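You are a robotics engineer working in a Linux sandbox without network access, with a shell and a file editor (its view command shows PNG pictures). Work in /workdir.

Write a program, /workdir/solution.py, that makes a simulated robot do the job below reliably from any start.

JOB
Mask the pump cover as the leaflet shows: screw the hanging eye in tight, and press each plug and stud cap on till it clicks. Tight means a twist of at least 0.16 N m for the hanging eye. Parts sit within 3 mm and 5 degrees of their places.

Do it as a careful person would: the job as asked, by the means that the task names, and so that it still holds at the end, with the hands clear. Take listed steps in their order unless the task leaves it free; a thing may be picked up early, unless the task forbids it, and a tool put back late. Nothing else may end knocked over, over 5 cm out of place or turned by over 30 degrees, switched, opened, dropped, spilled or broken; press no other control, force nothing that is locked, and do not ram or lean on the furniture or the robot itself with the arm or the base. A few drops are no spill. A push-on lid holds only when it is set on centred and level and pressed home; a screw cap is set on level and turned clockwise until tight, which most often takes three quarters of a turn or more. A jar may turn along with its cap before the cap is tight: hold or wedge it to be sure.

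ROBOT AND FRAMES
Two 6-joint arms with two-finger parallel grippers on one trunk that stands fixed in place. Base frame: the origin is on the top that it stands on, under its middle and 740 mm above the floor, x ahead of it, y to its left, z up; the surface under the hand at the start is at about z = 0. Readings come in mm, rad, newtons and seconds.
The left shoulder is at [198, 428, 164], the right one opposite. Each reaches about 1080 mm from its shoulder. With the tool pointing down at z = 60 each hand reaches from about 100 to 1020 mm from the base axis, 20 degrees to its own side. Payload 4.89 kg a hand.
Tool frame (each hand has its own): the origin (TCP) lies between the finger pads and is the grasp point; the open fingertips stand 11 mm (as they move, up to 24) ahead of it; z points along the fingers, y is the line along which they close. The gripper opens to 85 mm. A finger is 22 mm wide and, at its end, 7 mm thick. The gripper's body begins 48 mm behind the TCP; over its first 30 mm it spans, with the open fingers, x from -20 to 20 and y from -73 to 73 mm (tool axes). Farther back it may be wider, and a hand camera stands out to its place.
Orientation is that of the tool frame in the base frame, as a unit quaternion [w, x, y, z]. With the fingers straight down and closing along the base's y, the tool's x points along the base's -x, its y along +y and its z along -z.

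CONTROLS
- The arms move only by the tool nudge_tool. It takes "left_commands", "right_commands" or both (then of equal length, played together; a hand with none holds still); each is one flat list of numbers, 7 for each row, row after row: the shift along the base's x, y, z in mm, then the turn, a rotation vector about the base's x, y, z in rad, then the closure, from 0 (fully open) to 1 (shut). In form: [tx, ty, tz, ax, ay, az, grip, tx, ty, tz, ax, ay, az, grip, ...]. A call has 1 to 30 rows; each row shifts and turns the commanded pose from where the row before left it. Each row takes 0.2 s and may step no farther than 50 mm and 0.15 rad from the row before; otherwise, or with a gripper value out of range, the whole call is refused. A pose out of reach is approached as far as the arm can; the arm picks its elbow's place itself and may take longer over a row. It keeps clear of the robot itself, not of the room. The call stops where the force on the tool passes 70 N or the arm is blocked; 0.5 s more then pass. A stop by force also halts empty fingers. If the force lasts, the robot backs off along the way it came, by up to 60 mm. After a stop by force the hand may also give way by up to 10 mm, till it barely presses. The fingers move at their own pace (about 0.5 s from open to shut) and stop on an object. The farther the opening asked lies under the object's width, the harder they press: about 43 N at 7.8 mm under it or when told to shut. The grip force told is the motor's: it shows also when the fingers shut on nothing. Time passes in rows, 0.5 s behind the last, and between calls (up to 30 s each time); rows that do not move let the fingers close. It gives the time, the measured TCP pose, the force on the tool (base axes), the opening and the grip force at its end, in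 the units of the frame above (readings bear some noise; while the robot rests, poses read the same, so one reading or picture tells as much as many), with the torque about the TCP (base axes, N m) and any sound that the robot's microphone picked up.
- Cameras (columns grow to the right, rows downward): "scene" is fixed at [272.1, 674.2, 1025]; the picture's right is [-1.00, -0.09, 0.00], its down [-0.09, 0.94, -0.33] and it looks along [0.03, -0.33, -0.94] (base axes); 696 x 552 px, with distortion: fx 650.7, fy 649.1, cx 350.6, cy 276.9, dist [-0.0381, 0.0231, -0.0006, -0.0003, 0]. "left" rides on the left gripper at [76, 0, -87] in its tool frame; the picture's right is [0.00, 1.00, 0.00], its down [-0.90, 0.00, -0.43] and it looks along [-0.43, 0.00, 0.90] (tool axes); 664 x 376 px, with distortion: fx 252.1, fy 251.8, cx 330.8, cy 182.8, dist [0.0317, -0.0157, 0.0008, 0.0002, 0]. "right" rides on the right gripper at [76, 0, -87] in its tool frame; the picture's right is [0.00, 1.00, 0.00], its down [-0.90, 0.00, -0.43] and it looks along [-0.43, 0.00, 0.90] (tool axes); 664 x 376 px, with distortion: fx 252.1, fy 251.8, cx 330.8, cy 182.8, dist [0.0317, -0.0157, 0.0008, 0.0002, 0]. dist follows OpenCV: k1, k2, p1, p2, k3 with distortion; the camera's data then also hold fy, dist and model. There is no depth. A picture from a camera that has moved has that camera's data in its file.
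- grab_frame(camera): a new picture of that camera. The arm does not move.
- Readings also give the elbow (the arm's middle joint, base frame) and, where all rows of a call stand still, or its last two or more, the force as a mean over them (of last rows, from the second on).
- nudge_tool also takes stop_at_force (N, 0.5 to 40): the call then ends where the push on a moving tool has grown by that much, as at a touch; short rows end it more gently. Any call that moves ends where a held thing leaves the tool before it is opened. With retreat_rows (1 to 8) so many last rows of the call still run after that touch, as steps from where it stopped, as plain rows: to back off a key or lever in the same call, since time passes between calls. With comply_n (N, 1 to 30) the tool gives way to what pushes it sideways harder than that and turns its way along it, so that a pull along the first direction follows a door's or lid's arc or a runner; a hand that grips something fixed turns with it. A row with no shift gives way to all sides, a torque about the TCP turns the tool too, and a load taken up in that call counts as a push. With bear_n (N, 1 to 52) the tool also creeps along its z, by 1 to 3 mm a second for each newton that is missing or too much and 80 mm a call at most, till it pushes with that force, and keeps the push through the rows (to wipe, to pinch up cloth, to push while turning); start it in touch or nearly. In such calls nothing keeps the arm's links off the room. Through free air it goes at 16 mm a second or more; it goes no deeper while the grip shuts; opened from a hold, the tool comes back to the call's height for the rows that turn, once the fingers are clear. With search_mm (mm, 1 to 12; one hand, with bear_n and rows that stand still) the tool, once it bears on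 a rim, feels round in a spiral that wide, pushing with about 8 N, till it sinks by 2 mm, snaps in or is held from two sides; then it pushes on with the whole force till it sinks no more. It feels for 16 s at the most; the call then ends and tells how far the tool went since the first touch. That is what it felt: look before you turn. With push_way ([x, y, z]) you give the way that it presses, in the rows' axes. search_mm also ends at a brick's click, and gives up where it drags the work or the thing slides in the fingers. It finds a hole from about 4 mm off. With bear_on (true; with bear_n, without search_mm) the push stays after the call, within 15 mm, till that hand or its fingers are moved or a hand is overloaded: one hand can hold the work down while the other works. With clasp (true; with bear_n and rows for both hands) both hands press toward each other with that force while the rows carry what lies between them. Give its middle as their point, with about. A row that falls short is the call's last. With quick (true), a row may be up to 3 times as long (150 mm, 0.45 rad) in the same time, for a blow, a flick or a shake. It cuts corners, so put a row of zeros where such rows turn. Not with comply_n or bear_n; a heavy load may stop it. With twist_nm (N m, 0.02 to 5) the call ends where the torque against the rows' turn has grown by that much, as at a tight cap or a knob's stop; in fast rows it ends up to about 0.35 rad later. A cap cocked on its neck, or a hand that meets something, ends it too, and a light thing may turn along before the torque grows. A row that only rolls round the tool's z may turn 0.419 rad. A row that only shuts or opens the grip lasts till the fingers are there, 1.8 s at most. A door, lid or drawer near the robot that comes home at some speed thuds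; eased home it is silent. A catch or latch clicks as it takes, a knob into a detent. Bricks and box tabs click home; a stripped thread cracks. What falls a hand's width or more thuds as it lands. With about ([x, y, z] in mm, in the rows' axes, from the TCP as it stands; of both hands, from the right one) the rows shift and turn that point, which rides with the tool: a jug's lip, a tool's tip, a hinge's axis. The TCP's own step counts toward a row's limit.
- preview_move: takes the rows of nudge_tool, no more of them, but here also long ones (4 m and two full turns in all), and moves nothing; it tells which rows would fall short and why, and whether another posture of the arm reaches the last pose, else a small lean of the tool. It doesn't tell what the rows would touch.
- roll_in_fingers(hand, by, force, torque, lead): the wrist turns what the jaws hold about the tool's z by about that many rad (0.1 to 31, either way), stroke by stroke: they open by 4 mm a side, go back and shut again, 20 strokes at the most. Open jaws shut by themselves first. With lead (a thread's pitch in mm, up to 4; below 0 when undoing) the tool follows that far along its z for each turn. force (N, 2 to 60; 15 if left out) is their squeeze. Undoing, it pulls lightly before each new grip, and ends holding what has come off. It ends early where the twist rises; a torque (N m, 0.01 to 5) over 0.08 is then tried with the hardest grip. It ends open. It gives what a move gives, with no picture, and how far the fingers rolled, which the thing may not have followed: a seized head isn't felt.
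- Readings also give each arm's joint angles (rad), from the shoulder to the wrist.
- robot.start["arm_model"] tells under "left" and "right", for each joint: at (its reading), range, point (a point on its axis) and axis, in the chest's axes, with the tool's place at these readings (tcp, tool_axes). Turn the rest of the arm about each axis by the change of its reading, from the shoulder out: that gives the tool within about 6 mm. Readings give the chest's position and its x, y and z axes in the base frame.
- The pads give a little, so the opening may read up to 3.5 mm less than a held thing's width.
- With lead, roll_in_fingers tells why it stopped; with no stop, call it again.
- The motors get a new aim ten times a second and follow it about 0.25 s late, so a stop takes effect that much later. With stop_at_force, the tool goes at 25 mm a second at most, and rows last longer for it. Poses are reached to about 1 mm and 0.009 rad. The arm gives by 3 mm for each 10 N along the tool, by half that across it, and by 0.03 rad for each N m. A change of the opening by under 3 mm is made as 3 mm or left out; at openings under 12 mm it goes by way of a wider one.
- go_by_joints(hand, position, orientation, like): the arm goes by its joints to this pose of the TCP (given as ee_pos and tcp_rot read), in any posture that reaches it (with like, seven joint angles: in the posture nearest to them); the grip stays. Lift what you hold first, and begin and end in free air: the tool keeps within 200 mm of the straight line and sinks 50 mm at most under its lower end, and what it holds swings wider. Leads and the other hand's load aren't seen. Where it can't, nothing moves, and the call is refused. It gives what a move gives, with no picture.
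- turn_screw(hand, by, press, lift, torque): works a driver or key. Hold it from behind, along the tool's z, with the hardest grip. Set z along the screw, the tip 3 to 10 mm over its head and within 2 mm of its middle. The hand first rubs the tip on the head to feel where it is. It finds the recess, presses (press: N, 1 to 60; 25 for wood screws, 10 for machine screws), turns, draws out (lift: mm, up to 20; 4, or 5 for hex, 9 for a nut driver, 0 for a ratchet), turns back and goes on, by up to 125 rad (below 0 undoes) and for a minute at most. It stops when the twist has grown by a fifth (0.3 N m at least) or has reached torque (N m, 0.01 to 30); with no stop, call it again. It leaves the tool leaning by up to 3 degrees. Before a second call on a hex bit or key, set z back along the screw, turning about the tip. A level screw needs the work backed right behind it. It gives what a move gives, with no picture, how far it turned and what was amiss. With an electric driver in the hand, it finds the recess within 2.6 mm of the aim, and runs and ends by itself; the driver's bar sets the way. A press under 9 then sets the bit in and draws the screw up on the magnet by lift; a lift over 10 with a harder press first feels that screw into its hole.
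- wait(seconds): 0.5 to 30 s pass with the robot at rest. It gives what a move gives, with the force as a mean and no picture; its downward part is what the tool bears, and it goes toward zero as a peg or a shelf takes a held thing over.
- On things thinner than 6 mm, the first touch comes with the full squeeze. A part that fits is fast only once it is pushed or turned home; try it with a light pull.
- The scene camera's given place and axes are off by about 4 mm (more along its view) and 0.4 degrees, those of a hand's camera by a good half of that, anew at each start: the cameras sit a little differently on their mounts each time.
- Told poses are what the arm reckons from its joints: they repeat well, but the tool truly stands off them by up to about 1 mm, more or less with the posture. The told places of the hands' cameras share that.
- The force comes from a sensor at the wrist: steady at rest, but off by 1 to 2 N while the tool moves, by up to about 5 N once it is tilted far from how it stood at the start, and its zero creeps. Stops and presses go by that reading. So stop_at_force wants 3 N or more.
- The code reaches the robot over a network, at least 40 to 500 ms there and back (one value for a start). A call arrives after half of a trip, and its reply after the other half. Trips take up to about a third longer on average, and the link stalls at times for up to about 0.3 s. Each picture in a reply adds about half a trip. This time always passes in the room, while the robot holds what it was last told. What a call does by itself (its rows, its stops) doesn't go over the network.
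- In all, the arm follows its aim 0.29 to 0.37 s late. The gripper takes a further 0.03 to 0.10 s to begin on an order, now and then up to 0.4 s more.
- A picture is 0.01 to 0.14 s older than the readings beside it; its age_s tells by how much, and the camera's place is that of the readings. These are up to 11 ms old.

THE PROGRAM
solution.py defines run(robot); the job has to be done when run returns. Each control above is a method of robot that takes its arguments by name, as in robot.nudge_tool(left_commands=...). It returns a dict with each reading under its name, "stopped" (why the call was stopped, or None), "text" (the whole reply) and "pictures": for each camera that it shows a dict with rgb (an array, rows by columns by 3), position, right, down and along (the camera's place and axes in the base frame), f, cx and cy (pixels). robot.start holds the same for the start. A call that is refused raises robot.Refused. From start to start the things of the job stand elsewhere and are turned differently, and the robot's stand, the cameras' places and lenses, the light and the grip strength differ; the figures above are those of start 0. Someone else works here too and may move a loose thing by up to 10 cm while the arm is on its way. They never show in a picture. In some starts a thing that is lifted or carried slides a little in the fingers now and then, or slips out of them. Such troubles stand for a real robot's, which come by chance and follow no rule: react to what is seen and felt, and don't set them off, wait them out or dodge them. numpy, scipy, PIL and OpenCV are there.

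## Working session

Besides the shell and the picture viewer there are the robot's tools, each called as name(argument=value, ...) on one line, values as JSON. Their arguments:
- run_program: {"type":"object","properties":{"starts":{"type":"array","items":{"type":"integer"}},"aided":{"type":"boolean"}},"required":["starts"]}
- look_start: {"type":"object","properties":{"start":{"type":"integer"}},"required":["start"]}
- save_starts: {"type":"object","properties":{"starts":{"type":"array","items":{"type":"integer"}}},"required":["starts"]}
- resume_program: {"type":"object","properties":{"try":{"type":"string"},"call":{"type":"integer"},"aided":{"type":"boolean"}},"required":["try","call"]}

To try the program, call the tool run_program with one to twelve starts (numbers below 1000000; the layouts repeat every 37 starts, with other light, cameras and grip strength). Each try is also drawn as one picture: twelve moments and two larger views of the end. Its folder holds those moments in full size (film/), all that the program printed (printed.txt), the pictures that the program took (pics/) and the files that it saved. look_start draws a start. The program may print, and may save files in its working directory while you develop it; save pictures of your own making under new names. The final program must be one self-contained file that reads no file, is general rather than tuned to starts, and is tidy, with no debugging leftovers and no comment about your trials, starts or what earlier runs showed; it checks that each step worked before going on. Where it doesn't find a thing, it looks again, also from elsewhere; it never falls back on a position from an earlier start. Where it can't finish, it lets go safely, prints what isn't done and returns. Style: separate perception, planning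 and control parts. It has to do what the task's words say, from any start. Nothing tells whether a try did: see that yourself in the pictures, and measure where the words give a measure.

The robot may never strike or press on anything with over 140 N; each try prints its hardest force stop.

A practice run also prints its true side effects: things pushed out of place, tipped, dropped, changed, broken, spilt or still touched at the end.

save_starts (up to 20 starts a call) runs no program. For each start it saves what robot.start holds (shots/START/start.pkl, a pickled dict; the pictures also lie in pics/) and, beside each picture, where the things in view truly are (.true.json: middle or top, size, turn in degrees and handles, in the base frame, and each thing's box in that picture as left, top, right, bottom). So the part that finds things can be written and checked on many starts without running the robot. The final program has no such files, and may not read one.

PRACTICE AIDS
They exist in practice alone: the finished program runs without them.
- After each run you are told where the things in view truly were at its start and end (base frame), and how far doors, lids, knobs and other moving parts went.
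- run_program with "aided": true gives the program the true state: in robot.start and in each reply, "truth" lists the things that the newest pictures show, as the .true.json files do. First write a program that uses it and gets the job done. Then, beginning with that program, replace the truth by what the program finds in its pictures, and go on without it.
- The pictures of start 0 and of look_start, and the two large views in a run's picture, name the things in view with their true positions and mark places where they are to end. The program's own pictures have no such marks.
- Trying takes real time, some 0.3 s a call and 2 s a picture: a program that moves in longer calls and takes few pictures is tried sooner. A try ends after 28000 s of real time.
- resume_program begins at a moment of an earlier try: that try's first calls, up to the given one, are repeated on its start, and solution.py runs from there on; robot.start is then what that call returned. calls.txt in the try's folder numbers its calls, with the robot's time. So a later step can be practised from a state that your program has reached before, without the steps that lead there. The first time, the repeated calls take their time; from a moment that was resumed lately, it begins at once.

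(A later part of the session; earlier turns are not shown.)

```bash
cd /workdir && cat dev/src/44_worker.py dev/src/50_job.py; cat dev/x_record.py
```

```text
# ======================================================================================
# Control: what one arm does at the bench
# ======================================================================================

class Worker:
    # Where a part is tried, in turn, if it does not go into its seat: along the tool's x-z plane, and across it.
    PECKS = [(0, 0), (1.2, 0), (-1.2, 0), (0, 1.1), (0, -1.1), (2.4, 0), (-2.4, 0),
             (1.4, 1.1), (-1.4, -1.1), (-1.4, 1.1), (1.4, -1.1), (3.6, 0), (-3.6, 0)]
    MOST_PUSH = 52.0        # N
    TIGHT = 0.23            # N m, a good margin over the 0.16 that is asked

    def __init__(self, arm, other, scene, planner):
        self.arm, self.other, self.scene, self.planner, self.chain = arm, other, scene, planner, arm.chain
        self.held = None    # the part in the fingers, with its pose in the tool frame
        self.width = 0.0    # of that part between the pads

    # ---- getting about ----

    def space(self, opening):
        low = self.scene.strip(Scene.FRONT, Scene.WALL, 25)
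        return Space(self.chain, self.scene.solids() + self.other.chain.solids(self.other.joints) + [low], opening, self.held)

    def travel(self, joints, opening=FULL_OPENING, then=()):
        """Goes to a posture; empty fingers take the given opening on the way."""
        if not self.held:
            self.arm.asked = opening
        self.arm.follow(self.space(self.width if self.held else opening).route(self.arm.joints, joints), then)

    def hover_over(self, tool, opening):
        self.planner.failed.append(tool)
        self.travel(self.chain.joints(tool.shifted(UP * HOVER)), opening, [tool])
        self.planner.failed.pop()

    def park(self):
        self.travel(self.planner.parking[self.chain])

    def views_from(self, postures):
        """Pictures from those of the postures that can be reached."""
        views = []
        for joints in postures:
            try:
                self.travel(joints)
                views.append(self.arm.look())
            except Failure:
                self.withdraw()
        if len(views) < min(2, len(postures)):
            raise Failure("the camera cannot be brought into place")
        return views

    def views_of(self, target, count=3, distance=175, variety=0.0):
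        return self.views_from(viewpoints(self.space(FULL_OPENING), self.arm.joints, target, distance, count, variety))

    def views_down(self, places, way):
        """Pictures straight down from the places, with their upper edge toward way."""
        axes = pointing_down(azimuth_of(way), CAMERA_SLANT)
        return self.views_from([self.chain.joints(camera_pose(place, axes)) for place in places])

    def withdraw(self):
        """Gets the hand out of the work after a failure; a part that it still holds is laid down."""
        arm = self.arm
        arm.rest()
        if self.held and arm.opening < 4:
            self.scene.lose(self.held.kind, arm.pose.p)
            self.held = None
        if not self.held and arm.asked < arm.opening + 2:
            arm.set_opening(min(arm.opening + RELEASE, FULL_OPENING))
        if arm.pose.p[2] < 120:
            arm.rise(HOVER if arm.pose.p[2] < 90 else HOVER / 2)
        if self.held:
            self.lay(self.planner.laying(self.chain, self.held, self.width, arm.pose.p))

    # ---- taking and placing ----

    def pick(self, part, grasp):
        arm = self.arm
        self.hover_over(grasp.tool, grasp.opening)
        if not still_there(arm.look(), part, self.scene.hiders()):
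            raise Failure(f"the {part.kind.name} has moved")
        if arm.glide(grasp.tool, step=5, stop_at_force=6) and arm.pose.gap(grasp.tool)[0] > 2:
            self.planner.failed.append(grasp.tool)
            raise Failure("the fingers met something on their way down")
        arm.set_opening(0)
        if arm.opening < 5:
            self.planner.failed.append(grasp.tool)
            raise Failure(f"the fingers missed the {part.kind.name}")
        self.scene.loose.remove(part)
        x, _, z = grasp.tool.local(arm.pose.p)
        self.held, self.width = replace(grasp.held, pose=grasp.held.pose.shifted([-x, 0, -z])), max(grasp.width, arm.opening)
        arm.rise(HOVER, step=8)
        if arm.opening < 4:
            raise Failure("the part slipped out of the fingers")

    def let_go(self):
        """Opens the fingers and takes them away upward; gives the part as it is left."""
        arm = self.arm
        part, self.held = replace(self.held, pose=arm.pose @ self.held.pose, likeness=1.0), None
        self.scene.loose.append(part)
        arm.set_opening(min(self.width + RELEASE, FULL_OPENING))
        arm.rise(HOVER, step=6)
        return part

    def lay(self, placing):
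        if placing is None:
            raise Failure(f"no place to lay the {self.held.kind.name} down")
        self.hover_over(placing.tool, placing.opening)
        self.arm.glide(placing.tool.shifted(UP * 12), step=5, stop_at_force=6)
        self.arm.glide(placing.tool.shifted(UP * 0.3), step=1.5, stop_at_force=4)
        return self.let_go()

    def stand_in_seat(self):
        """Stands the part in hand in a free seat and lets go; gives (seat, part)."""
        arm, scene = self.arm, self.scene
        placing = self.planner.seating(self.chain, self.held, self.width)
        seat, on_cover = placing.seat, scene.cover.inverse() @ placing.tool
        self.hover_over(placing.tool, placing.opening)
        scene.refit_cover([arm.look()], [replace(self.held, pose=arm.pose @ self.held.pose)])
        goal = scene.cover @ on_cover
        if arm.glide(goal.shifted(UP * (seat.entry + 5)), step=4, stop_at_force=6) or not self.lead_in(goal, seat):
            self.planner.failed.append(placing.tool)
            raise Failure(f"the {seat.kind.name} does not go into its seat")
        return seat, self.let_go()

    def lead_in(self, goal, seat):
        """Lowers the part gently, at one place after another, till it sinks into its seat."""
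        arm, across, clear = self.arm, unit(at_height(goal.R[:, 1], 0)), goal.p[2] + seat.entry + 3
        for count, (along, aside) in enumerate(self.PECKS):
            tried = goal.shifted(along * np.cross(across, UP) + aside * across)
            if count:
                clear = max(clear, arm.pose.p[2] + 2.5)
                arm.through([Pose(at_height(place, clear), goal.R) for place in (arm.aim.p, arm.aim.p, tried.p)])
            arm.glide(tried, step=0.8, stop_at_force=4)
            if seat.entry - (arm.pose.p[2] - goal.p[2]) > 3.5:
                return True
        return False

    # ---- fastening ----

    def press(self, placing):
        """Presses with the shut fingertips, ever harder; tells whether it clicked."""
        arm, clicks = self.arm, self.arm.link.clicks
        self.hover_over(placing.tool, 0)
        arm.glide(placing.tool.shifted(UP * 9), step=5, stop_at_force=6)
        arm.rest()
        idle = arm.force[2]
        if not arm.glide(placing.tool.shifted(-4 * UP), step=0.8, stop_at_force=4):
            raise Failure("the fingertips found nothing to press")
        while arm.link.clicks == clicks and arm.force[2] - idle < self.MOST_PUSH and arm.pose.p[2] > placing.tool.p[2] - 8:
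            arm.send([(0, 0, -0.8, 0, 0, 0)] * 3)
        arm.rise(HOVER)
        return arm.link.clicks > clicks

    def screw(self, eye, sweep):
        """Turns the eye stroke by stroke till it is tight; gives the azimuth of its ring's axis."""
        arm, axis, ring = self.arm, at_height(eye.pose.p, EYE_GRIP), azimuth_of(eye.pose.R[:, 0])

        def upright(azimuth):
            return Pose(axis, pointing_down(azimuth))

        for count in range(int(7 * 2 * np.pi / sweep.stroke)):
            # The pads meet the ring's faces or, after an odd number of quarter turns, its rim.
            left = (ring + np.pi / 2 - sweep.end - 0.05) % sweep.stroke + 0.05
            start = upright(sweep.end + left)
            if count:
                self.roll_to(sweep.end + left, upright)
            else:
                self.hover_over(start, EYE_OPENING)
                if arm.glide(start, step=3, stop_at_force=6):
                    raise Failure("the fingers met something on their way to the eye")
            arm.rest()
            force, twist = arm.force, arm.twist
            arm.set_opening(0)
            if arm.opening < 4:
                raise Failure("the eye is not in its seat")
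            steps = int(left / 0.13) + 1
            if arm.send([np.r_[-UP * THREAD_PITCH / (2 * np.pi), -UP] * left / steps] * steps, twist_nm=0.1):
                tight = self.tighten(twist, sweep.end)
            else:
                tight = False
            ring -= sweep.end + left - azimuth_of(arm.pose.R[:, 0])
            axis = axis + at_height(np.clip(0.05 * (arm.force - force), -0.7, 0.7), 0)
            arm.set_opening(EYE_OPENING)
            if tight:
                arm.rise(HOVER)
                return ring
        raise Failure("the eye does not get tight")

    def roll_to(self, azimuth, upright):
        """Turns the open hand back, anticlockwise."""
        now = azimuth_of(self.arm.pose.R[:, 0])
        way = (azimuth - now + 0.5) % (2 * np.pi) - 0.5
        self.arm.through([upright(now + share * way) for share in np.linspace(0, 1, int(abs(way) / Arm.TURN_STEP) + 2)[1:]])

    def tighten(self, idle, end):
        """Turns on in small steps, to a little past the azimuth end at most; tells whether the eye is tight."""
        arm = self.arm
        while True:
            arm.rest()
            if arm.twist - idle >= self.TIGHT:
                return True
            if np.sin(azimuth_of(arm.pose.R[:, 0]) - end) < -0.1:
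                return False
            arm.send([np.r_[0, 0, 0, -UP * np.clip(0.7 * (self.TIGHT - arm.twist + idle), 0.02, 0.1)]])


# ======================================================================================
# The job
# ======================================================================================

class Job:
    ATTEMPTS = 14       # for each part

    def __init__(self, robot):
        link, self.scene = Link(robot), Scene(robot.start)
        arms = [Arm(link, side) for side in (self.scene.near_side, self.scene.far_side)]
        self.planner = Planner(self.scene, [arm.chain for arm in arms], lambda chain: arms[chain is arms[1].chain].joints)
        self.near, self.far = (Worker(arm, other, self.scene, self.planner) for arm, other in (arms, arms[::-1]))
        self.worker, self.surveys = self.near, 0

    def run(self):
        self.far.arm.rise(max(400 - self.far.arm.pose.p[2], 1))
        self.far.park()
        for _ in range(3):
            for kind in (EYE, *COLOURED):
                while self.scene.free_seats(kind):
                    self.persist(self.fit_next, kind)
            self.persist(self.check_all)
            if len(self.scene.fitted) == len(SEATS):
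                return
        raise Failure("parts do not stay in their seats")

    def persist(self, step, *arguments):
        """Repeats a step till it says that it is done; after a failure the hand first withdraws."""
        trouble, stuck = Failure("the step does not come to an end"), False
        for _ in range(self.ATTEMPTS):
            try:
                if stuck:
                    self.worker.withdraw()
                    stuck = False
                if step(*arguments):
                    return
            except Failure as failure:
                trouble, stuck = failure, True
        raise trouble

    def use(self, chain):
        """Parks the working arm and takes the other one, if need be."""
        if chain is not self.worker.chain:
            self.worker.park()
            self.worker = self.near if chain is self.near.chain else self.far
            if self.scene.whole:
                self.calibrate([])

    def chains(self):
        """Both arms, the working one first."""
        return [self.worker.chain, self.worker.other.chain]

    # ---- looking ----

    def survey(self):
        """Looks the whole bench over; each time from other places."""
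        scene, shift = self.scene, (0, 70, -70)[self.surveys % 3]
        scene.whole, self.surveys = False, self.surveys + 1
        self.use(self.near.chain)
        row = scene.place(np.linspace(680, 110, 5) + shift, np.array([30, 70, 20, 70, 50]), 400)
        views = self.worker.views_down(row, -scene.back)
        scene.spot_cover(views)
        others = self.worker.views_down(scene.place(np.array([230, 560]) + shift, np.array([80, 80]), 400), scene.back)
        scene.spot_leaflet(views + others)
        views = self.calibrate(views) + others
        scene.spot_leaflet(views)
        scene.spot_holders(views)
        scene.review(views)
        scene.whole = True

    def calibrate(self, views):
        """Measures the cover, and the working arm's camera with it; gives all views used."""
        views = views + self.worker.views_of(self.scene.cover.p + 30 * UP, 4 if views else 5, 200, variety=0.4)
        fit = calibrate(views, self.scene.cover, solids_of(self.scene.fitted.values()))
        if fit.support < 0.3:
            self.scene.whole = False
            raise Failure("the cover cannot be made out")
        self.scene.move_cover(fit.pose)
        return views

    def inspect(self, part):
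        """Looks at a part from close by, and follows it if it has been moved; gives it as it is now."""
        scene, kind = self.scene, part.kind
        for _ in range(3):
            aim = part.pose.p
            views = self.worker.views_of(aim)
            scene.loose.remove(part)
            scene.review(views, aim)
            part = min(scene.loose_of(kind), key=lambda other: norm(other.pose.p - aim) - 300 * other.likeness * (kind is EYE), default=None)
            if part is None or norm(part.pose.p - aim) > 130:
                break
            if norm(part.pose.p - aim) < 25:
                if kind is not EYE or part.likeness > 0.38:
                    return part
                scene.loose.remove(part)
                break
        raise Failure(f"the {kind.name} is not where it was seen")

    def look_at_seat(self, seat, part):
        """The part as it stands in its seat; None if it does not."""
        views = self.worker.views_of(part.pose.p, 2 if seat.kind is not EYE else 3)
        self.scene.refit_cover(views)
        return self.scene.standing_part(views, seat, part.pose)

    def check_all(self):
        """Looks whether every part is still home; those that are not count as loose again."""
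        scene = self.scene
        views = self.worker.views_of(scene.cover.p + 40 * UP, 4, 230)
        scene.refit_cover(views)
        for seat, part in list(scene.fitted.items()):
            if not scene.is_home(seat, scene.standing_part(views, seat, part.pose)):
                scene.loose.append(scene.fitted.pop(seat))
        return True

    # ---- doing ----

    def fit_next(self, kind):
        """Takes one more part of a kind a stage on; tells whether it is home."""
        scene = self.scene
        if not scene.whole or not scene.loose_of(kind):
            self.survey()
        parts = scene.loose_of(kind)[:1 if kind is EYE else None]
        if not parts:
            raise Failure(f"no {kind.name} is to be seen")
        for part in parts:
            if not part.support:
                self.inspect(part)
                return False
            if scene.seat_under(part):
                return self.fasten(scene.seat_under(part), part)
        plan = self.planner.transfer(parts, self.chains())
        self.use(plan.chain)
        part = self.inspect(plan.part)
        if scene.seat_under(part):
            return False
        plan = self.planner.transfer([part], [plan.chain])
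        if plan.direct:
            self.worker.pick(part, plan.grasp)
            return self.fasten(*self.worker.stand_in_seat())
        laying = self.planner.laying(plan.chain, plan.grasp.held, plan.grasp.width, part.pose.p, part)
        if laying is None:
            self.planner.failed.append(plan.grasp.tool)
            raise Failure(f"no place to lay the {kind.name} down")
        self.worker.pick(part, plan.grasp)
        self.worker.lay(laying)
        return False

    def fasten(self, seat, part):
        scene = self.scene
        yaw = azimuth_of(scene.cover.R.T @ part.pose.R[:, 0])
        seen = self.look_at_seat(seat, replace(part, pose=seated_pose(scene.cover, seat, seat.depth, yaw)))
        scene.loose.remove(part)
        if seen is None or scene.seat_under(seen) is not seat:
            scene.lose(seat.kind, part.pose.p)
            raise Failure(f"the {seat.kind.name} does not stand in its seat")
        part = replace(seen, pose=seated_pose(scene.cover, seat, seat.depth, azimuth_of(scene.cover.R.T @ seen.pose.R[:, 0])))
        scene.loose.append(part)
        if seat.kind is EYE:
            chain, sweep = self.planner.sweep(part, self.chains())
            self.use(chain)
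            yaw = self.worker.screw(part, sweep) - azimuth_of(scene.cover.R[:, 0])
        else:
            chain, placing = self.planner.pressing(part, self.chains())
            self.use(chain)
            if not self.worker.press(placing):
                raise Failure(f"the {seat.kind.name} did not click")
        scene.loose = [other for other in scene.loose if other is not part and other.kind is not EYE]
        scene.fitted[seat] = replace(part, pose=seated_pose(scene.cover, seat, seat.depth + seat.travel, yaw))
        return True

    def finish(self):
        """Leaves the hands empty and clear of the work, and tells what is not done."""
        try:
            self.persist(lambda: self.worker.withdraw() or True)
        except Failure as failure:
            print(f"The hand could not withdraw: {failure}.")
        for kind in (EYE, *COLOURED):
            if self.scene.free_seats(kind):
                print(f"Not done: {len(self.scene.free_seats(kind))} x {kind.name}.")


def run(robot):
    job = Job(robot)
    try:
        job.run()
    except Failure as failure:
        print(f"Giving up: {failure}.")
    job.finish()

import pickle as _pickle, time as _time, functools as _ft
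np.set_printoptions(precision=1,suppress=True,linewidth=200)
_LOG=[]; _TR=[]
class _Recorder:
    def __init__(s, robot):
        s._r=robot; s.start=robot.start; s.Refused=robot.Refused; s.log=_LOG; _LOG.append(('start',{},s._strip(robot.start)))
    @staticmethod
    def _strip(r):
        r=dict(r); r['pictures']={k:{a:b for a,b in v.items() if a!='rgb'} for k,v in r.get('pictures',{}).items()}; return r
    def __getattr__(s, name):
        def call(**a):
            r=getattr(s._r,name)(**a); s.log.append((name,a,s._strip(r))); return r
        return call
def _t(*a): _TR.append(f'[{len(_LOG)-1}] '+' '.join(str(x) for x in a))
def _deg(x): return f'{np.degrees(x):.0f}'
def _d(x):
    if isinstance(x,Part): return f'<{x.kind.colour} {x.pose.p} az{_deg(azimuth_of(x.pose.axis))} el{_deg(np.arcsin(np.clip(x.pose.axis[2],-1,1)))} s{x.support:.2f} l{x.likeness:.2f}>'
    if isinstance(x,Transfer): return f'{x.chain.side} {"direct" if x.direct else "relay"} {x.part.kind.colour}{x.part.pose.p} tilt{_deg(np.arccos(-x.grasp.tool.R[2,2].clip(-1,1))*np.sign(x.grasp.tool.R[2,0]))} slant{_deg(slant_of(x.grasp.held))} w{x.grasp.width:.0f}/{x.grasp.opening:.0f} m{x.grasp.merit:.1f}'
    if isinstance(x,Placing): return f'{x.tool.p} m{x.merit:.1f} lean{_deg(np.arccos(-x.tool.R[2,2].clip(-1,1))*np.sign(x.tool.R[2,0]))}'+(f' seat{SEATS.index(x.seat)}' if x.seat else '')
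    if isinstance(x,Sweep): return f'end{_deg(x.end)} stroke{_deg(x.stroke)} m{x.merit:.1f}'
    if isinstance(x,Fit): return f'{x.pose.p} yaw{np.degrees(azimuth_of(x.pose.R[:,0])):.2f} s{x.support:.2f} n{x.seen}'
    if isinstance(x,Pose): return f'{x.p}'
    if isinstance(x,Chain): return x.side
    if isinstance(x,Seat): return f'seat{SEATS.index(x)}'
    if isinstance(x,tuple): return ' '.join(map(_d,x))
    return str(x)
_OBJ=[]
def _wrap(owner,name,show=lambda a,r:_d(r),keep=None):
    f=getattr(owner,name) if owner else globals()[name]
    def g(*a,**k):
        c=_time.process_time()
        try: r=f(*a,**k)
        except Failure as e:
            if not hasattr(e,'told'): e.told=1; _t('!!',name,e)
            raise
        c=_time.process_time()-c
        if show: _t(name,show(a,r),f'({c:.0f}s)' if c>3 else '')
        if keep: _OBJ.append((name,len(_LOG)-1,keep(a,r)))
        return r
    setattr(owner,name,g) if owner else globals().__setitem__(name,g)
_pp=lambda P:(P.p,P.R)
_wrap(None,'calibrate',lambda a,r:_d(r)+f' mount{a[0][0].mount.step[:3]}',lambda a,r:(_pp(r.pose),a[0][0].mount.step.copy()))
_wrap(None,'fit_cover',lambda a,r:f'd{r.pose.p-a[1].p} {np.degrees(r.pose.gap(a[1])[1]):.2f} s{r.support:.2f} n{r.seen}')
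_wrap(Scene,'review',lambda a,r:' '.join(map(_d,a[0].loose)) if len(a)<3 else '')
_wrap(Scene,'standing_part',lambda a,r:_d(r)+(f' d{r.pose.p-a[3].p}' if r else ''),lambda a,r:(a[2].kind.name,_pp(a[3])))
for _n in ('transfer','laying','seating','pressing','sweep'): _wrap(Planner,_n)
for _n in ('press','screw','lay'): _wrap(Worker,_n)
_wrap(Worker,'pick',lambda a,r:f'w{a[0].arm.opening}',lambda a,r:(a[1].kind.name,_pp(a[1].pose),_pp(a[2].tool)))
_wrap(Worker,'lead_in',lambda a,r:f'{r} off{a[0].arm.pose.p-a[1].p} F{a[0].arm.force}',lambda a,r:(_pp(a[1]),r))
_wrap(Worker,'tighten',lambda a,r:f'{r} {a[0].arm.twist-a[1]:.3f}')
for _n in ('withdraw','travel','stand_in_seat'): _wrap(Worker,_n,None)
_wrap(Job,'inspect')
for _n in ('fit_next','check_all'): _wrap(Job,_n,None)
_run=run
def run(robot):
    rec=_Recorder(robot); t=_time.time(); c=_time.process_time()
    try: _run(rec)
    finally:
        _pickle.dump(rec.log,open('log.pkl','wb')); _pickle.dump(_OBJ,open('obj.pkl','wb')); open('trace.txt','w').write('\n'.join(_TR)+'\n')
        print('wall',round(_time.time()-t),'cpu',round(_time.process_time()-c),'calls',len(_LOG),'failures',[l.split('!! ')[1] for l in _TR if '!!' in l])
```

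```bash
cd /workdir && ls dev tmp runs | head -220; cat dev/data.py dev/ana.py; cat tmp/par.sh; cat tmp/p19.py
```

```text
dev:
__pycache__
ana.py
build.py
cov0.py
data.py
exp.py
lib0.py
sol.py
src
x_preview.py
x_record.py
x_survey.py

runs:
002_start1
004_start12
005_start12
006_start1
007_start1
008_start1
009_start13
010_start13
011_start13
012_start1
013_start1
014_start0
014_start4
015_start0
015_start4
016_start22
016_start4
017_start0
017_start1
017_start10
017_start11
017_start12
017_start2
017_start3
017_start5
017_start6
017_start7
017_start8
017_start9
018_start13
018_start14
018_start15
018_start16
018_start17
018_start18
018_start19
018_start20
018_start21
018_start23
018_start24
018_start25
019_start26
019_start27
019_start28
019_start29
019_start30
019_start32
019_start33
019_start34
019_start35
019_start36
020_start25
021_start25
022_start25
023_start0
023_start1
023_start11
023_start14
023_start17
023_start2
023_start22
023_start25
023_start36
023_start4
023_start5
023_start9
024_start2
025_start4

tmp:
a.png
a1.py
a10.py
a11.py
a12.py
a13.py
a14.py
a2.py
a3.py
a4.py
a5.py
a6.py
a7.py
a8.py
a9.py
cal.pkl
e1.py
ed.py
m0.jpg
m1.jpg
m2.jpg
m3.jpg
mont.py
o1.txt
o2.txt
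p1.py
p10.py
p11.py
p12.py
p13.py
p14.py
p15.py
p16.py
p17.py
p18.py
p19.py
p2.py
p20.py
p21.py
p22.py
p23.py
p3.py
p4.py
p5.py
p6.py
p7.py
p8.py
p9.py
par.sh
parts0.pkl
parts1.pkl
parts10.pkl
parts11.pkl
parts12.pkl
parts13.pkl
parts14.pkl
parts15.pkl
parts16.pkl
parts17.pkl
parts18.pkl
parts19.pkl
parts2.pkl
parts20.pkl
parts21.pkl
parts22.pkl
parts23.pkl
parts24.pkl
parts25.pkl
parts26.pkl
parts27.pkl
parts28.pkl
parts29.pkl
parts3.pkl
parts30.pkl
parts32.pkl
parts33.pkl
parts34.pkl
parts35.pkl
parts36.pkl
parts4.pkl
parts5.pkl
parts6.pkl
parts7.pkl
parts8.pkl
parts9.pkl
sheet.py
t1.py
t2.py
t3.py
t4.py
t5.py
truth.py
x1.py
import pickle,glob,cv2,numpy as np,sys
sys.path.insert(0,'/workdir/dev')
import sol
from sol import *
np.set_printoptions(precision=2,suppress=True,linewidth=170)
def load(d):
    log=pickle.load(open(d+'/log.pkl','rb')); files=[f for f in sorted(glob.glob(d+'/pics/*.png'),key=lambda f:int(f.split('/')[-1].split('_')[0])) if '/000_' not in f]; k=0
    for n,a,r in log:
        for c,p in r['pictures'].items():
            if n=='start': f=f'{d}/pics/000_{c}.png'
            else: f=files[k]; k+=1
            p['rgb']=cv2.imread(f)[...,::-1].copy()
    return log
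def views_of(log):
    V=[]; m={'left':Mount(),'right':Mount()}
    for n,a,r in log:
        if 'left_ee_pos' in r: last=r
        if n=='grab_frame':
            s=a['camera']; P=Pose(np.array(last[s+'_ee_pos']),Rotation.from_quat(np.roll(last[s+'_tcp_rot'],-1)).as_matrix())
            v=View(r['pictures'][s],m[s],P,last[s+'_gripper_width']); v.truth=r.get('truth',[]); v.side=s; V.append(v)
    return V
RUNS={int(d.split('start')[1]):d for d in sorted(glob.glob('/workdir/runs/01[6-9]_start*'))}
IDS=sorted(RUNS)
def data(i):
    log=load(RUNS[i]); V=views_of(log); T={}
    for v in V[:5][::-1]:
        for t in v.truth: T[(t['name'],tuple(t['centre']))]=t
    return log,V,list(T.values())
def named(T,n): return [t for t in T if t['name']==n]
def sheet(ims,cols,out='/workdir/tmp/a.png'):
    h=max(i.shape[0] for i in ims); w=max(i.shape[1] for i in ims)
    ims=[np.pad(i if i.ndim==3 else np.dstack([i]*3),((0,h-i.shape[0]),(0,w-i.shape[1]),(0,0))) for i in ims]
    while len(ims)%cols: ims.append(np.zeros_like(ims[0]))
    cv2.imwrite(out,np.vstack([np.hstack(ims[r:r+cols]) for r in range(0,len(ims),cols)])[...,::-1].clip(0,255).astype(np.uint8))
def crop(v,p,half=45,size=240,pts=None):
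    s=v.scale(p)*half; c=v.project(p); k=size/2/s
    M=np.array([[k,0,size/2-k*c[0]],[0,k,size/2-k*c[1]]]); im=cv2.warpAffine(v.rgb,M,(size,size),flags=cv2.INTER_CUBIC)
    if pts is not None:
        for u in v.project(pts)@M[:,:2].T+M[:,2]: cv2.circle(im,tuple(np.round(u).astype(int).tolist()),0,(255,255,0),2 if size>300 else 1)
    return im
CAL=pickle.load(open('/workdir/tmp/cal.pkl','rb'))
def scene(i):
    """calibrated views, truth and truth-based big things"""
    log,V,T=data(i); V[0].mount.step=CAL[i][2]; S=type('S',(),{})(); S.log=log; S.m=m=1 if V[0].side=='left' else -1; S.U,S.W=unit([1,m,0]),unit([1,-m,0])
    fp=lambda t,d=0:flat_pose(*t['centre'][:2],rad(t['yaw']+d))
    S.cover=Pose(*CAL[i][:2]); t=named(T,'leaflet')[0]; lf=fp(t) if fp(t).R[:,1]@S.W>0 else fp(t,180); S.leaflet=lf@Pose(np.array([0,-96.,0]))
    S.block=fp(named(T,'plug block')[0]); S.board=fp(named(T,'peg board')[0]); S.chain=Chain(V[0].side,log[0][2])
    mv=lambda L,P:[s.moved(P) for s in L]
    S.cs,S.ls,S.hs=mv(COVER_SOLIDS,S.cover),mv(LEAFLET_SOLIDS,S.leaflet),mv(BLOCK_SOLIDS,S.block)+mv(BOARD_SOLIDS,S.board)
    return V,T,S
from data import *
KINDS={k.name:k for k in (EYE,)+COLOURED}
class Run:
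    def __init__(s,d):
        s.d=d=glob.glob(f'/workdir/runs/{d}' if '_' not in d else '/workdir/runs/'+d.replace('_','_start'))[0]; s.log=pickle.load(open(d+'/log.pkl','rb')); s.obj=pickle.load(open(d+'/obj.pkl','rb'))
        fs=[f for f in sorted(glob.glob(d+'/pics/*.png'),key=lambda f:int(f.split('/')[-1].split('_')[0])) if '/000_' not in f]
        s.files=dict(zip([i for i,(n,a,r) in enumerate(s.log) if n=='grab_frame'],fs)); s.start=s.log[0][2]
    def reading(s,i):
        while 'left_ee_pos' not in s.log[i][2]: i-=1
        return s.log[i][2]
    def tool(s,i,side):
        r=s.reading(i); return Pose(np.array(r[side+'_ee_pos']),Rotation.from_quat(np.roll(r[side+'_tcp_rot'],-1)).as_matrix())
    def view(s,i):
        n,a,r=s.log[i]; side=a['camera']; p=dict(r['pictures'][side]); p['rgb']=cv2.imread(s.files[i])[...,::-1].copy(); m=Mount()
        c=[(j,x) for n,j,x in s.obj if n=='calibrate' and s.log[j][1].get('camera')==side]
        if c: m.step=([x for j,x in c if j<=i] or [c[0][1]])[-1][1]
        rd=s.reading(i); v=View(p,m,s.tool(i,side),rd[side+'_gripper_width'],Chain(side,s.start).solids(np.delete(rd[side+'_joint angles'],2))[:4]); v.truth=r.get('truth',[]); v.side=side; v.i=i
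        return v
    def views(s,a,b): return [s.view(i) for i in s.files if a<=i<=b]
    def of(s,name): return [(i,x) for n,i,x in s.obj if n==name]
def outline(v,kind,P):
    return P((eye_outline(v,P) if kind is EYE else hull_outline(v,P,kind.profile))[0])
def label(im,t):
    im=im.copy(); cv2.putText(im,str(t),(3,14),0,.45,(255,255,0),1); return im
#!/bin/bash
export OMP_NUM_THREADS=1
(timeout 560 python3 $1 0 1 2 3 4 5 6 7 8 9 10 11 12 13 14 15 16 17 > tmp/o1.txt 2>&1 &  timeout 560 python3 $1 18 19 20 21 22 23 24 25 26 27 28 29 30 32 33 34 35 36 > tmp/o2.txt 2>&1; wait); cat tmp/o1.txt tmp/o2.txt
import sys; sys.path.insert(0,'/workdir/dev'); sys.path.insert(0,'/workdir/tmp')
from p16 import *
for i in map(int,sys.argv[1:]):
    V,T,S=scene(i); P=parts_of(i,V,T,S); fx=fixed_of(S,V); o=f'{i}:'
    for p in P:
        so=fx+[s for q in P if q is not p for s in q.solids()]
        if not grasps(S.chain,so,p,true_pinches(p)):
            G=grasps(S.chain,so,p,makeshift_pinches(p)); o+=f' {p.kind.colour}:{len(G)}'+(f'/{G[0].merit:.1f}' if G else '')
    o+=' | press'
    for seat in SEATS:
        so=fx+[s for t in SEATS if t is not seat and SEATS.index(t)<=(SEATS.index(seat) if seat.kind in(EYE,LARGE_PLUG) else 3 if seat.kind is SMALL_PLUG else 8) for s in Part(t.kind,seated_pose(S.cover,t,t.depth)).solids()]
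        pl=pressings(S.chain,so,seated_pose(S.cover,seat,seat.depth)(UP*seat.kind.top)); 
        o+=f' {np.degrees(np.arccos(-pl[0].tool.axis[2].clip(-1,1))):.0f}' if pl else ' -'
        if seat.kind is EYE:
            sp=Space(S.chain,so,50); c=S.cover(np.array([0,52,52+tip_reach(8)])); tl=Pose.row([Pose(c,pointing_down(a)) for a in around(24)]); r=sp.room(S.chain.joints(tl))
            o+='['+''.join('#' if x>1 else '.' for x in r)+']'
        if seat.kind is not LARGE_PLUG:
            part=Part(seat.kind,lying_pose(seat.kind,np.array([450,400*S.m,0]),0.)); n=[]
            G=grasps(S.chain,[BENCH],part,true_pinches(part)[:1]); G+=grasps(S.chain,[BENCH],pp:=Part(seat.kind,lying_pose(seat.kind,np.array([450,400*S.m,0]),np.pi)),true_pinches(pp)[:1])
            g=min([g for g in G if g.tool.R[2,0]>0 and abs(np.arccos(-g.tool.R[2,2])-rad(45))<.03],key=lambda g:slant_of(g.held))
            o+=f'({len(seatings(S.chain,so,g.held,g.width,S.cover,[seat]))})'
    print(o,flush=True)
```

```bash
cd /workdir && ls runs/023_start14 runs/016_start* | head -60; du -sh runs; ls runs/016_start0/pics 2>/dev/null | head; cat runs/023_start14/trace.txt | head -80
```

```text
runs/016_start22:
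calls.txt
film.png
log.pkl
printed.txt
solution.py

runs/016_start4:
calls.txt
film.png
log.pkl
printed.txt
solution.py

runs/023_start14:
calls.txt
film.png
log.pkl
obj.pkl
printed.txt
solution.py
trace.txt
147M	runs
[36] fit_cover d[1.5 1.7 0. ] 0.22 s0.85 n3298 
[36] calibrate [ 221.1 -315.     0. ] yaw127.56 s0.85 n3298 mount[-1.4  0.6  1.9] 
[36] review <steel [197.1 -51.1   6.6] az-175 el-10 s0.47 l0.55> <red [ 314.5 -133.2   16.9] az0 el90 s0.66 l0.54> <blue [  50.9 -223.3    7.4] az-86 el8 s0.68 l0.61> <blue [ 379.8 -233.9    7.4] az-109 el8 s0.81 l0.61> <green [ 395.8 -491.9   18.9] az117 el10 s0.77 l0.65> <green [ 517.6 -418.2    7. ] az-47 el0 s0.81 l0.60> <green [ 319.8 -447.6    7. ] az-27 el0 s0.72 l0.60> <green [ 502.8 -371.1    7. ] az86 el0 s0.76 l0.59> (7s)
[36] transfer right direct steel[197.1 -51.1   6.6] tilt39 slant61 w36/48 m12.2 
[45] review  
[45] inspect <steel [197.7 -51.5   6.6] az-172 el-10 s0.45 l0.56> 
[45] transfer right direct steel[197.7 -51.5   6.6] tilt-39 slant61 w36/48 m13.2 
[51] pick w36.0 
[51] seating [ 196.1 -334.2   62.1] m4.6 lean61 seat0 
[54] fit_cover d[-0.6 -1.  -0. ] 0.24 s0.88 n69 
[64] lead_in True off[ 0.6 -0.1  0.6] F[ 3.8 -0.8 -1.1] 
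[75] fit_cover d[0.3 0.2 0. ] 0.26 s0.64 n902 
[75] standing_part <steel [ 179.8 -347.7   57.6] az-75 el89 s0.64 l1.00> d[ 0.6 -0.2 -0.4] 
[75] sweep left end0 stroke90 m10.1 
[92] fit_cover d[ 0.9  0.  -0. ] 0.26 s0.77 n1771 
[92] calibrate [ 221.4 -315.9   -0. ] yaw127.58 s0.77 n1771 mount[-0.6  0.2 -0.6] 
[201] tighten False 0.030 
[217] tighten True 0.260 
[219] screw -29.03692598948762 
[219] transfer right direct red[ 314.5 -133.2   16.9] tilt-12 slant12 w38/50 m16.5 
[236] fit_cover d[-0.3  0.4  0. ] 0.01 s0.66 n1612 
[236] calibrate [ 221.1 -315.5    0. ] yaw127.59 s0.66 n1612 mount[-1.4  1.2  1.7] 
[245] review  
[245] inspect <red [ 314.6 -134.8   15.9] az0 el90 s0.77 l0.56> 
[245] transfer right direct red[ 314.6 -134.8   15.9] tilt-12 slant12 w38/50 m16.5 
[251] pick w36.0 
[251] seating [ 230.7 -307.8   84.8] m5.4 lean-12 seat1 
[254] fit_cover d[-0.4 -0.  -0. ] 0.05 s0.75 n285 
[264] lead_in True off[-1.   0.1  0.4] F[ 0.2 -0.4  0.1] 
[272] fit_cover d[ 0.4  0.3 -0. ] 0.13 s0.69 n633 
[272] standing_part <red [ 230.7 -306.6   52.4] az-89 el85 s0.80 l1.00> d[ 0.2  1.6 -1.6] 
[272] pressing right [ 232.2 -305.3   94.3] m-0.4 lean8 
[286] press False 
[286] !! fit_next the large plug did not click
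[294] fit_cover d[ 0.1  0.1 -0. ] 0.07 s0.66 n677 
[294] standing_part <red [ 229.7 -307.5   52.3] az-62 el84 s0.83 l1.00> d[-0.9  0.7 -1.7] 
[294] pressing right [ 232.2 -305.3   94.3] m-0.4 lean8 
[309] press False 
[309] !! fit_next the large plug did not click
[318] fit_cover d[-0.1  0.2 -0. ] 0.09 s0.67 n677 
[318] standing_part <red [ 229.7 -307.2   52.3] az-61 el84 s0.81 l1.00> d[-0.8  1.  -1.7] 
[318] pressing right [ 232.2 -305.3   94.3] m-0.4 lean8 
[333] press False 
[333] !! fit_next the large plug did not click
[342] fit_cover d[ 0.1  0.1 -0. ] 0.08 s0.66 n678 
[342] standing_part <red [ 230.2 -307.5   52.2] az-73 el85 s0.84 l1.00> d[-0.3  0.8 -1.8] 
[342] pressing right [ 232.2 -305.3   94.3] m-0.4 lean8 
[356] press False 
[356] !! fit_next the large plug did not click
[364] fit_cover d[-0.1  0.3 -0. ] 0.09 s0.65 n677 
[364] standing_part <red [ 229.9 -307.4   52.2] az-62 el85 s0.87 l1.00> d[-0.7  0.8 -1.8] 
[364] pressing right [ 232.2 -305.3   94.3] m-0.4 lean8 
[378] press False 
[378] !! fit_next the large plug did not click
[386] fit_cover d[ 0.1  0.3 -0. ] 0.10 s0.67 n676 
[386] standing_part <red [ 229.6 -307.4   52. ] az-55 el84 s0.83 l1.00> d[-0.9  0.8 -2. ] 
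[386] pressing right [ 232.2 -305.3   94.3] m-0.4 lean8 
[400] press False 
[400] !! fit_next the large plug did not click
[408] fit_cover d[ 0.1  0.  -0. ] 0.07 s0.63 n677 
[408] standing_part <red [ 230.3 -307.6   52.4] az-78 el85 s0.80 l1.00> d[-0.3  0.6 -1.6] 
[408] pressing right [ 232.2 -305.3   94.3] m-0.4 lean8 
[423] press False 
[423] !! fit_next the large plug did not click
[432] fit_cover d[-0. -0. -0.] 0.06 s0.65 n677 
[432] standing_part <red [ 229.9 -307.5   52.4] az-74 el84 s0.82 l1.00> d[-0.7  0.7 -1.6] 
[432] pressing right [ 232.2 -305.3   94.3] m-0.4 lean8 
[447] press False 
[447] !! fit_next the large plug did not click
[456] fit_cover d[ 0. -0. -0.] 0.09 s0.63 n678 
[456] standing_part <red [ 229.1 -307.6   52.1] az-41 el84 s0.83 l1.00> d[-1.4  0.6 -1.9] 
[456] pressing right [ 232.2 -305.3   94.3] m-0.4 lean8 
[471] press False 
[471] !! fit_next the large plug did not click
[480] fit_cover d[ 0.1  0.2 -0. ] 0.08 s0.66 n677 
[480] standing_part <red [ 229.7 -307.2   52.2] az-64 el84 s0.84 l1.00> d[-0.9  1.  -1.8] 
[480] pressing right [ 232.2 -305.3   94.3] m-0.4 lean8 
[495] press False 
[495] !! fit_next the large plug did not click
[504] fit_cover d[ 0.2  0.3 -0. ] 0.09 s0.67 n679 
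```

```bash
cd /workdir && cat tmp/x1.py; cat runs/025_start4/printed.txt | head -80; cat tmp/p16.py; cat tmp/a14.py; cat tmp/a13.py
```

```text
import numpy as np
np.set_printoptions(precision=1,suppress=True,sign=' ')
def run(robot):
    S={'r':robot.start}; side='left' if S['r']['left_gripper_width']<30 else 'right'
    P=lambda:np.array(S['r'][side+'_ee_pos']); F=lambda:np.array(S['r'][side+'_ft_force'])
    def go(rows,**o):
        S['r']=robot.nudge_tool(**{side+'_commands':[float(x) for r in rows for x in (*r,0,0,0,1)]},**o); return S['r']['stopped']
    def cov(): return [t['centre'][:2] for t in S['r'].get('truth',[]) if t['name']=='pump cover']
    z0=P()[2]; print('start',P(),F(),cov())
    def search(mm=3,n=5):
        t=S['r']['time']; go([(0,0,0)],bear_n=n,search_mm=mm,push_way=[0,0,-1]); return S['r']['time']-t
    t=search(); print('search',f'{t:.1f}s',P()-[0,0,z0],F(),cov(),S['r']['text'][-330:].replace('\n','|'))
    if P()[2]>z0-3: return
    c=P()+0.17*F()*[1,1,0]
    def start(off):
        go([(0,0,(z0+4-P()[2])/4)]*4); go([(*(c[:2]+off-P()[:2]),0)])
        return go([(0,0,-.8)]*12,stop_at_force=4)
    for name in ('push','comply','search','spiral'):
        out=[]
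        for off in ((1.1,0),(0,-1.4),(-1.5,1.5),(-2.8,-1.5)):
            start(np.array(off)); p=P(); t=S['r']['time']
            if p[2]<z0-3: out.append('in'); continue
            if name=='push': go([(0,0,-.6)]*6)
            if name=='comply': go([(0,0,-.4)]*9,comply_n=1)
            if name=='search': search(4)
            if name=='spiral':
                a=np.linspace(0,5*np.pi,31); xy=np.c_[np.cos(a),np.sin(a)]*a[:,None]*0.7/(2*np.pi); go([(*d,-.5 if k<3 else 0) for k,d in enumerate(np.diff(xy,axis=0))])
            out.append(f"\n   {(p-c)[:2]} z{p[2]-z0:.1f} -> {(P()-c)[:2]} z{P()[2]-z0:.1f} F{F()} {S['r']['time']-t:.0f}s w{S['r'][side+'_gripper_width']} {cov()}")
            if name=='search' and P()[2]<z0-3: c=P()+0.17*F()*[1,1,0]
        print(name,*out)
start [ 373.9 -312.8   60.7] [-0.8 -0.3 -1.4] [[271.0, -270.0]]
search 6.5s [ 373.6 -312.4  -18.6] [-0.8 -0.2 -0.9] [[271.0, -270.0]] 443, -3.491]|the right tool went since the first touch: [-0.4, 0.4, -18.5]|chest position: [0.1, -0.0, 163.9]|chest axes: [[1.0, 0.0, 0.0], [0.0, 1.0, 0.0], [0.0, 0.0, 1.0]]|head pan, tilt: [-0.372, 1.15]|stopped in row 1 (right hand): it sank and bears again, or is held from two sides; the commanded pose is now the measured one
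push 
   [ 1.1 -0.3] z-0.8 -> [ 0.5 -0.2] z-1.6 F[-3.   1.   9.2] 2s w14.0 [[271.0, -270.0]] 
   [ 0.  -0.7] z-1.3 -> [-0.3 -0.5] z-4.6 F[ 0.2  3.1  0.5] 2s w14.0 [[271.0, -270.0]] 
   [-1.1  0.9] z-0.9 -> [-0.5  0.3] z-1.7 F[-0.7 -3.4  8. ] 2s w14.0 [[271.0, -270.0]] 
   [-2.2 -1.4] z0.1 -> [-2.2 -1.7] z-0.1 F[-0.5  0.1  9.7] 2s w14.0 [[271.0, -270.0]]
comply 
   [ 1.2  0.4] z-0.9 -> [ 1.   0.3] z-1.2 F[-0.8 -0.5 -1.5] 3s w14.0 [[271.0, -270.0]] 
   [ 0.4 -1.3] z-0.8 -> [ 0.2 -1.4] z-1.0 F[-0.5  0.6 -1.6] 3s w14.0 [[271.0, -270.0]] 
   [-0.7  1. ] z-1.1 -> [-0.5  1. ] z-1.2 F[ 0.1 -0.4 -1.3] 3s w14.0 [[271.0, -270.0]] 
   [-2.7 -1.5] z-0.1 -> [-3.8 -1. ] z0.0 F[-0.1 -0.3 -1. ] 3s w14.0 [[271.0, -270.0]]
search 
   [ 1.2 -0.6] z-1.1 -> [ 0.3 -0.3] z-18.7 F[-0.7  0.3 -0.3] 6s w14.0 [[271.0, -270.0]] 
   [ 0.3 -1. ] z-1.9 -> [ 0.1 -0.2] z-19.1 F[-0.6  0.2 -0.2] 6s w14.0 [[271.0, -270.0]] 
   [-1.2  1.7] z-0.3 -> [-0.1 -0. ] z-19.2 F[-0.7  0.4 -0.4] 7s w14.0 [[271.0, -270.0]] 
   [-2.2 -1.6] z-0.6 -> [ 0.3 -0.1] z-19.3 F[-0.8  0.2  0.2] 8s w14.0 [[271.0, -270.0]]
spiral 
   [ 0.8 -0.6] z-2.3 -> [ 0. -0.] z-4.0 F[ 0.1 -1.  -1.7] 7s w14.0 [[271.0, -270.0]] 
   [ 0.2 -1.1] z-2.7 -> [-0.4 -0.8] z-4.7 F[ 2.7  1.8 -2.1] 7s w14.0 [[271.0, -270.0]] 
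   [-1.2  1.3] z-0.6 -> [-1.5  0.5] z-1.2 F[ 4.7 -0.6  1.5] 7s w14.0 [[271.0, -270.0]] 
   [-2.5 -1.6] z-0.7 -> [-2.5 -1.3] z-0.8 F[ 5.3  1.8  1.1] 7s w14.0 [[271.0, -270.0]]
import sys,time,os; sys.path.insert(0,'/workdir/dev'); sys.path.insert(0,'/workdir/tmp')
from data import *
def parts_of(i,V,T,S):
    f=f'/workdir/tmp/parts{i}.pkl'
    if not os.path.exists(f):
        hid=S.ls+POST_SOLIDS+S.chain.solids(np.zeros(6))[:2]; out=[]
        for k,kind in enumerate((EYE,)+COLOURED):
            n=[1,1,2,4][k]
            if kind is EYE and len(V)>=15:
                c=named(T,'hanging eye')[0]['centre']; F=find_parts(V[9:12],EYE,hid+S.cs,S.cs+S.hs,lambda p:norm(p[:2]-c[:2])<50)
            else: F=find_parts(V[:5]+V[5:9]+V[12:15],kind,hid+(S.cs if kind is EYE else []),S.cs+S.hs,lambda p:-250<p@S.U<950 and -340<p@S.W<420)
            for s,p in F[:n]:
                t=min(named(T,kind.name),key=lambda t:norm(p.pose.p-t['centre'])); P=p.pose
                if kind is LARGE_PLUG: P=Pose(np.array(t['centre'])-[0,0,.5])
                elif kind is not EYE and abs(t['tilt']-90+np.degrees(kind.rest_slope))<4: P=lying_pose(kind,t['centre'],azimuth_of(P.axis),12. if t['centre'][2]>15 else 0.)
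                out.append((k,P.p,P.R))
        pickle.dump(out,open(f,'wb'))
    return [Part(((EYE,)+COLOURED)[k],Pose(p,R)) for k,p,R in pickle.load(open(f,'rb'))]
def fixed_of(S,V):
    far=Chain('right' if S.m>0 else 'left',S.log[0][2]); r=[r for n,a,r in S.log if n=='nudge_tool'][3]
    q=np.delete(r[('right' if S.m>0 else 'left')+'_joint angles'],2)
    return [BENCH,box((480,900),(-2000,2000),(0,2000)).moved(flat_pose(0,0,azimuth_of(S.W)))]+POST_SOLIDS+far.solids(q)+S.cs+S.ls+S.hs
if __name__=='__main__':
  for i in map(int,sys.argv[1:]):
    V,T,S=scene(i); P=parts_of(i,V,T,S); t0=time.time(); o=f'{i}:'; fx=fixed_of(S,V); free=list(SEATS)
    for p in list(P):
        P.remove(p); so=fx+[s for q in P for s in q.solids()]
        G=grasps(S.chain,so,p); seats=[s for s in free if s.kind is p.kind]
        D=direct_grasps(S.chain,so,G,S.cover,seats)
        o+=f' | {p.kind.colour[0].upper()} '
        if D:
            g=D[0]; pl=seatings(S.chain,so,g.held,g.width,S.cover,seats); seat=pl[0].seat
            o+=f"t{np.degrees(np.arccos(-g.tool.R[2,2]))*np.sign(g.tool.R[2,0]):.0f} a{np.degrees(np.arccos(-g.held.pose.axis[2])):.0f} g{(g.opening-g.width)/2:.0f} n{len(pl)}"
        else: seat=seats[0]; o+=f'RELAY {len(G)}' if G else 'NONE'
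        free.remove(seat); fx=fx+Part(p.kind,seated_pose(S.cover,seat,seat.depth)).solids()
    print(o,f'{time.time()-t0:.0f}s',flush=True)
import sys; sys.path.insert(0,'/workdir/dev')
from ana import *
import re
for d in sorted(glob.glob(f'/workdir/runs/{sys.argv[1]}_start*')):
    s=d.split('start')[1]; R=Run(sys.argv[1]+'_'+s); tr=open(d+'/trace.txt').read()
    if '] screw' not in tr: continue
    a,side=re.findall(r'\[(\d+)\] sweep (\w+)',tr)[-1]; b=int(re.search(r'\[(\d+)\] screw',tr)[1])
    idle=[r[side+'_moment'][2] for n,x,r in R.log[int(a):b] if n=='wait' and r[side+'_gripper_width']>40]
    idle2=[r[side+'_moment'][2] for n,x,r in R.log[int(a):b] if n=='nudge_tool' and side+'_commands' in x and 40<r[side+'_gripper_width']<50]
    print(s,len(idle),'wait %.3f+-%.3f'%(np.mean(idle),np.std(idle)),'nudge %.3f+-%.3f'%(np.mean(idle2),np.std(idle2)),[(round(np.degrees(azimuth_of(R.tool(i,side).R[:,0]))),R.log[i][2][side+'_moment'][2]) for i in range(b-12,b-1) if R.log[i][0]=='wait' and R.log[i][2][side+'_gripper_width']<40])
print(R.log[b-2][2]['text'][:900])
import sys; sys.path.insert(0,'/workdir/dev')
from ana import *
R=Run(sys.argv[1]); side=sys.argv[4]
for i in range(int(sys.argv[2]),int(sys.argv[3])+1):
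    n,a,r=R.log[i]
    if side+'_ee_pos' in r:
        e=named(r.get('truth',[]),'hanging eye'); T=R.tool(i,side)
        print(i,n[:4],T.p,f"az{np.degrees(azimuth_of(T.R[:,0])):.1f}",r[side+'_ft_force'],r[side+'_moment'],r[side+'_gripper_width'],(e[0]['centre'][2],e[0]['yaw']) if e else '',(r['stopped'] or '')[:22])
```

```bash
cd /workdir && ls pics | head; ls shots | head -50; ls shots/12 shots/12/* | head -20; export OMP_NUM_THREADS=1; python3 tmp/a14.py 023 2>&1 | head -60
```

```text
0
1
10
11
12
13
14
15
16
17
18
19
2
20
21
22
23
24
25
26
27
28
29
3
30
32
33
34
35
36
4
5
6
7
8
9
shots/12/start.pkl

shots/12:
pics
start.pkl

shots/12/pics:
000_left.json
000_left.png
000_left.true.json
000_right.json
000_right.png
000_right.true.json
000_scene.json
000_scene.png
000_scene.true.json
numpy/_core/fromnumeric.py:3860: RuntimeWarning: Mean of empty slice.
  return _methods._mean(a, axis=axis, dtype=dtype,
numpy/_core/_methods.py:144: RuntimeWarning: invalid value encountered in scalar divide
  ret = ret.dtype.type(ret / rcount)
numpy/_core/_methods.py:222: RuntimeWarning: Degrees of freedom <= 0 for slice
  ret = _var(a, axis=axis, dtype=dtype, out=out, ddof=ddof,
numpy/_core/_methods.py:180: RuntimeWarning: invalid value encountered in divide
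  arrmean = um.true_divide(arrmean, div, out=arrmean,
numpy/_core/_methods.py:214: RuntimeWarning: invalid value encountered in scalar divide
  ret = ret.dtype.type(ret / rcount)
0 9 wait -0.001+-0.007 nudge 0.002+-0.007 [(141, -0.12), (136, 0.17), (134, 0.18), (132, 0.17), (130, 0.22), (129, 0.3)]
1 9 wait 0.003+-0.005 nudge 0.003+-0.008 [(-173, -0.06), (-179, 0.15), (179, 0.16), (176, 0.2), (175, 0.22), (173, 0.24)]
11 9 wait -0.001+-0.007 nudge -0.004+-0.014 [(-142, -0.15), (-147, 0.18), (-149, 0.22), (-150, 0.21), (-151, 0.22), (-152, 0.23)]
14 18 wait -0.008+-0.011 nudge -0.010+-0.009 [(56, -0.16), (51, 0.19), (50, 0.2), (49, 0.2), (47, 0.2), (46, 0.25)]
17 9 wait -0.003+-0.012 nudge 0.002+-0.011 [(-88, -0.14), (-94, 0.19), (-95, 0.18), (-96, 0.18), (-98, 0.2), (-99, 0.23)]
2 9 wait 0.019+-0.011 nudge 0.018+-0.010 [(-149, 0.01), (-154, 0.04), (-160, 0.19), (-162, 0.26)]
22 0 wait nan+-nan nudge nan+-nan [(118, -0.14), (113, 0.15), (110, 0.21), (109, 0.22)]
25 9 wait 0.000+-0.012 nudge -0.003+-0.012 [(-172, -0.12), (-177, 0.15), (179, 0.19), (177, 0.22), (176, 0.25)]
36 9 wait 0.011+-0.006 nudge 0.012+-0.010 [(-153, 0.15), (-156, 0.18), (-159, 0.19), (-161, 0.23), (-162, 0.21), (-163, 0.26)]
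4 9 wait 0.009+-0.009 nudge 0.008+-0.011 [(-96, -0.09), (-101, 0.17), (-104, 0.22), (-105, 0.19), (-107, 0.26)]
5 9 wait -0.000+-0.012 nudge -0.002+-0.009 [(118, 0.17), (116, 0.18), (114, 0.22), (113, 0.2), (112, 0.21), (111, 0.26)]
9 9 wait -0.004+-0.007 nudge -0.008+-0.010 [(115, -0.11), (110, 0.14), (107, 0.19), (106, 0.2), (105, 0.21), (103, 0.23)]
time: 367.8
left_ee_pos: [285.8, 292.8, 74.1]
left_tcp_rot: [0.0, 0.62, 0.785, 0.001]
left_ft_force: [-0.2, -0.5, 0.1]
left_mean force: [-0.07, -0.42, 0.1]
left_moment: [0.02, -0.01, 0.23]
left_gripper_width: 8.0
left_grip_force: 38.7
left_joint angles: [-0.03, -0.494, 0.0, 2.667, 2.176, 1.573, -1.367]
left_elbow: [-141.0, 407.0, 538.0]
right_ee_pos: [31.6, -215.3, 637.3]
right_tcp_rot: [-0.001, -0.479, 0.878, 0.0]
right_ft_force: [0.6, 0.0, -0.6]
right_mean force: [0.47, -0.06, -0.45]
right_moment: [0.0, 0.1, -0.02]
right_gripper_width: 85.2
right_grip_force: 0.1
right_joint angles: [1.0, -0.396, 0.0, 0.998, 0.6, 1.569, 0.002]
right_elbow: [-35.0, -553.9, 555.9]
chest position: [-0.0, -0.0, 163.9]
chest axes: [[1.0, 0.0, 0.0], [0.0, 1.0, 0.0], [0.0, 0.0, 1.0]]
```

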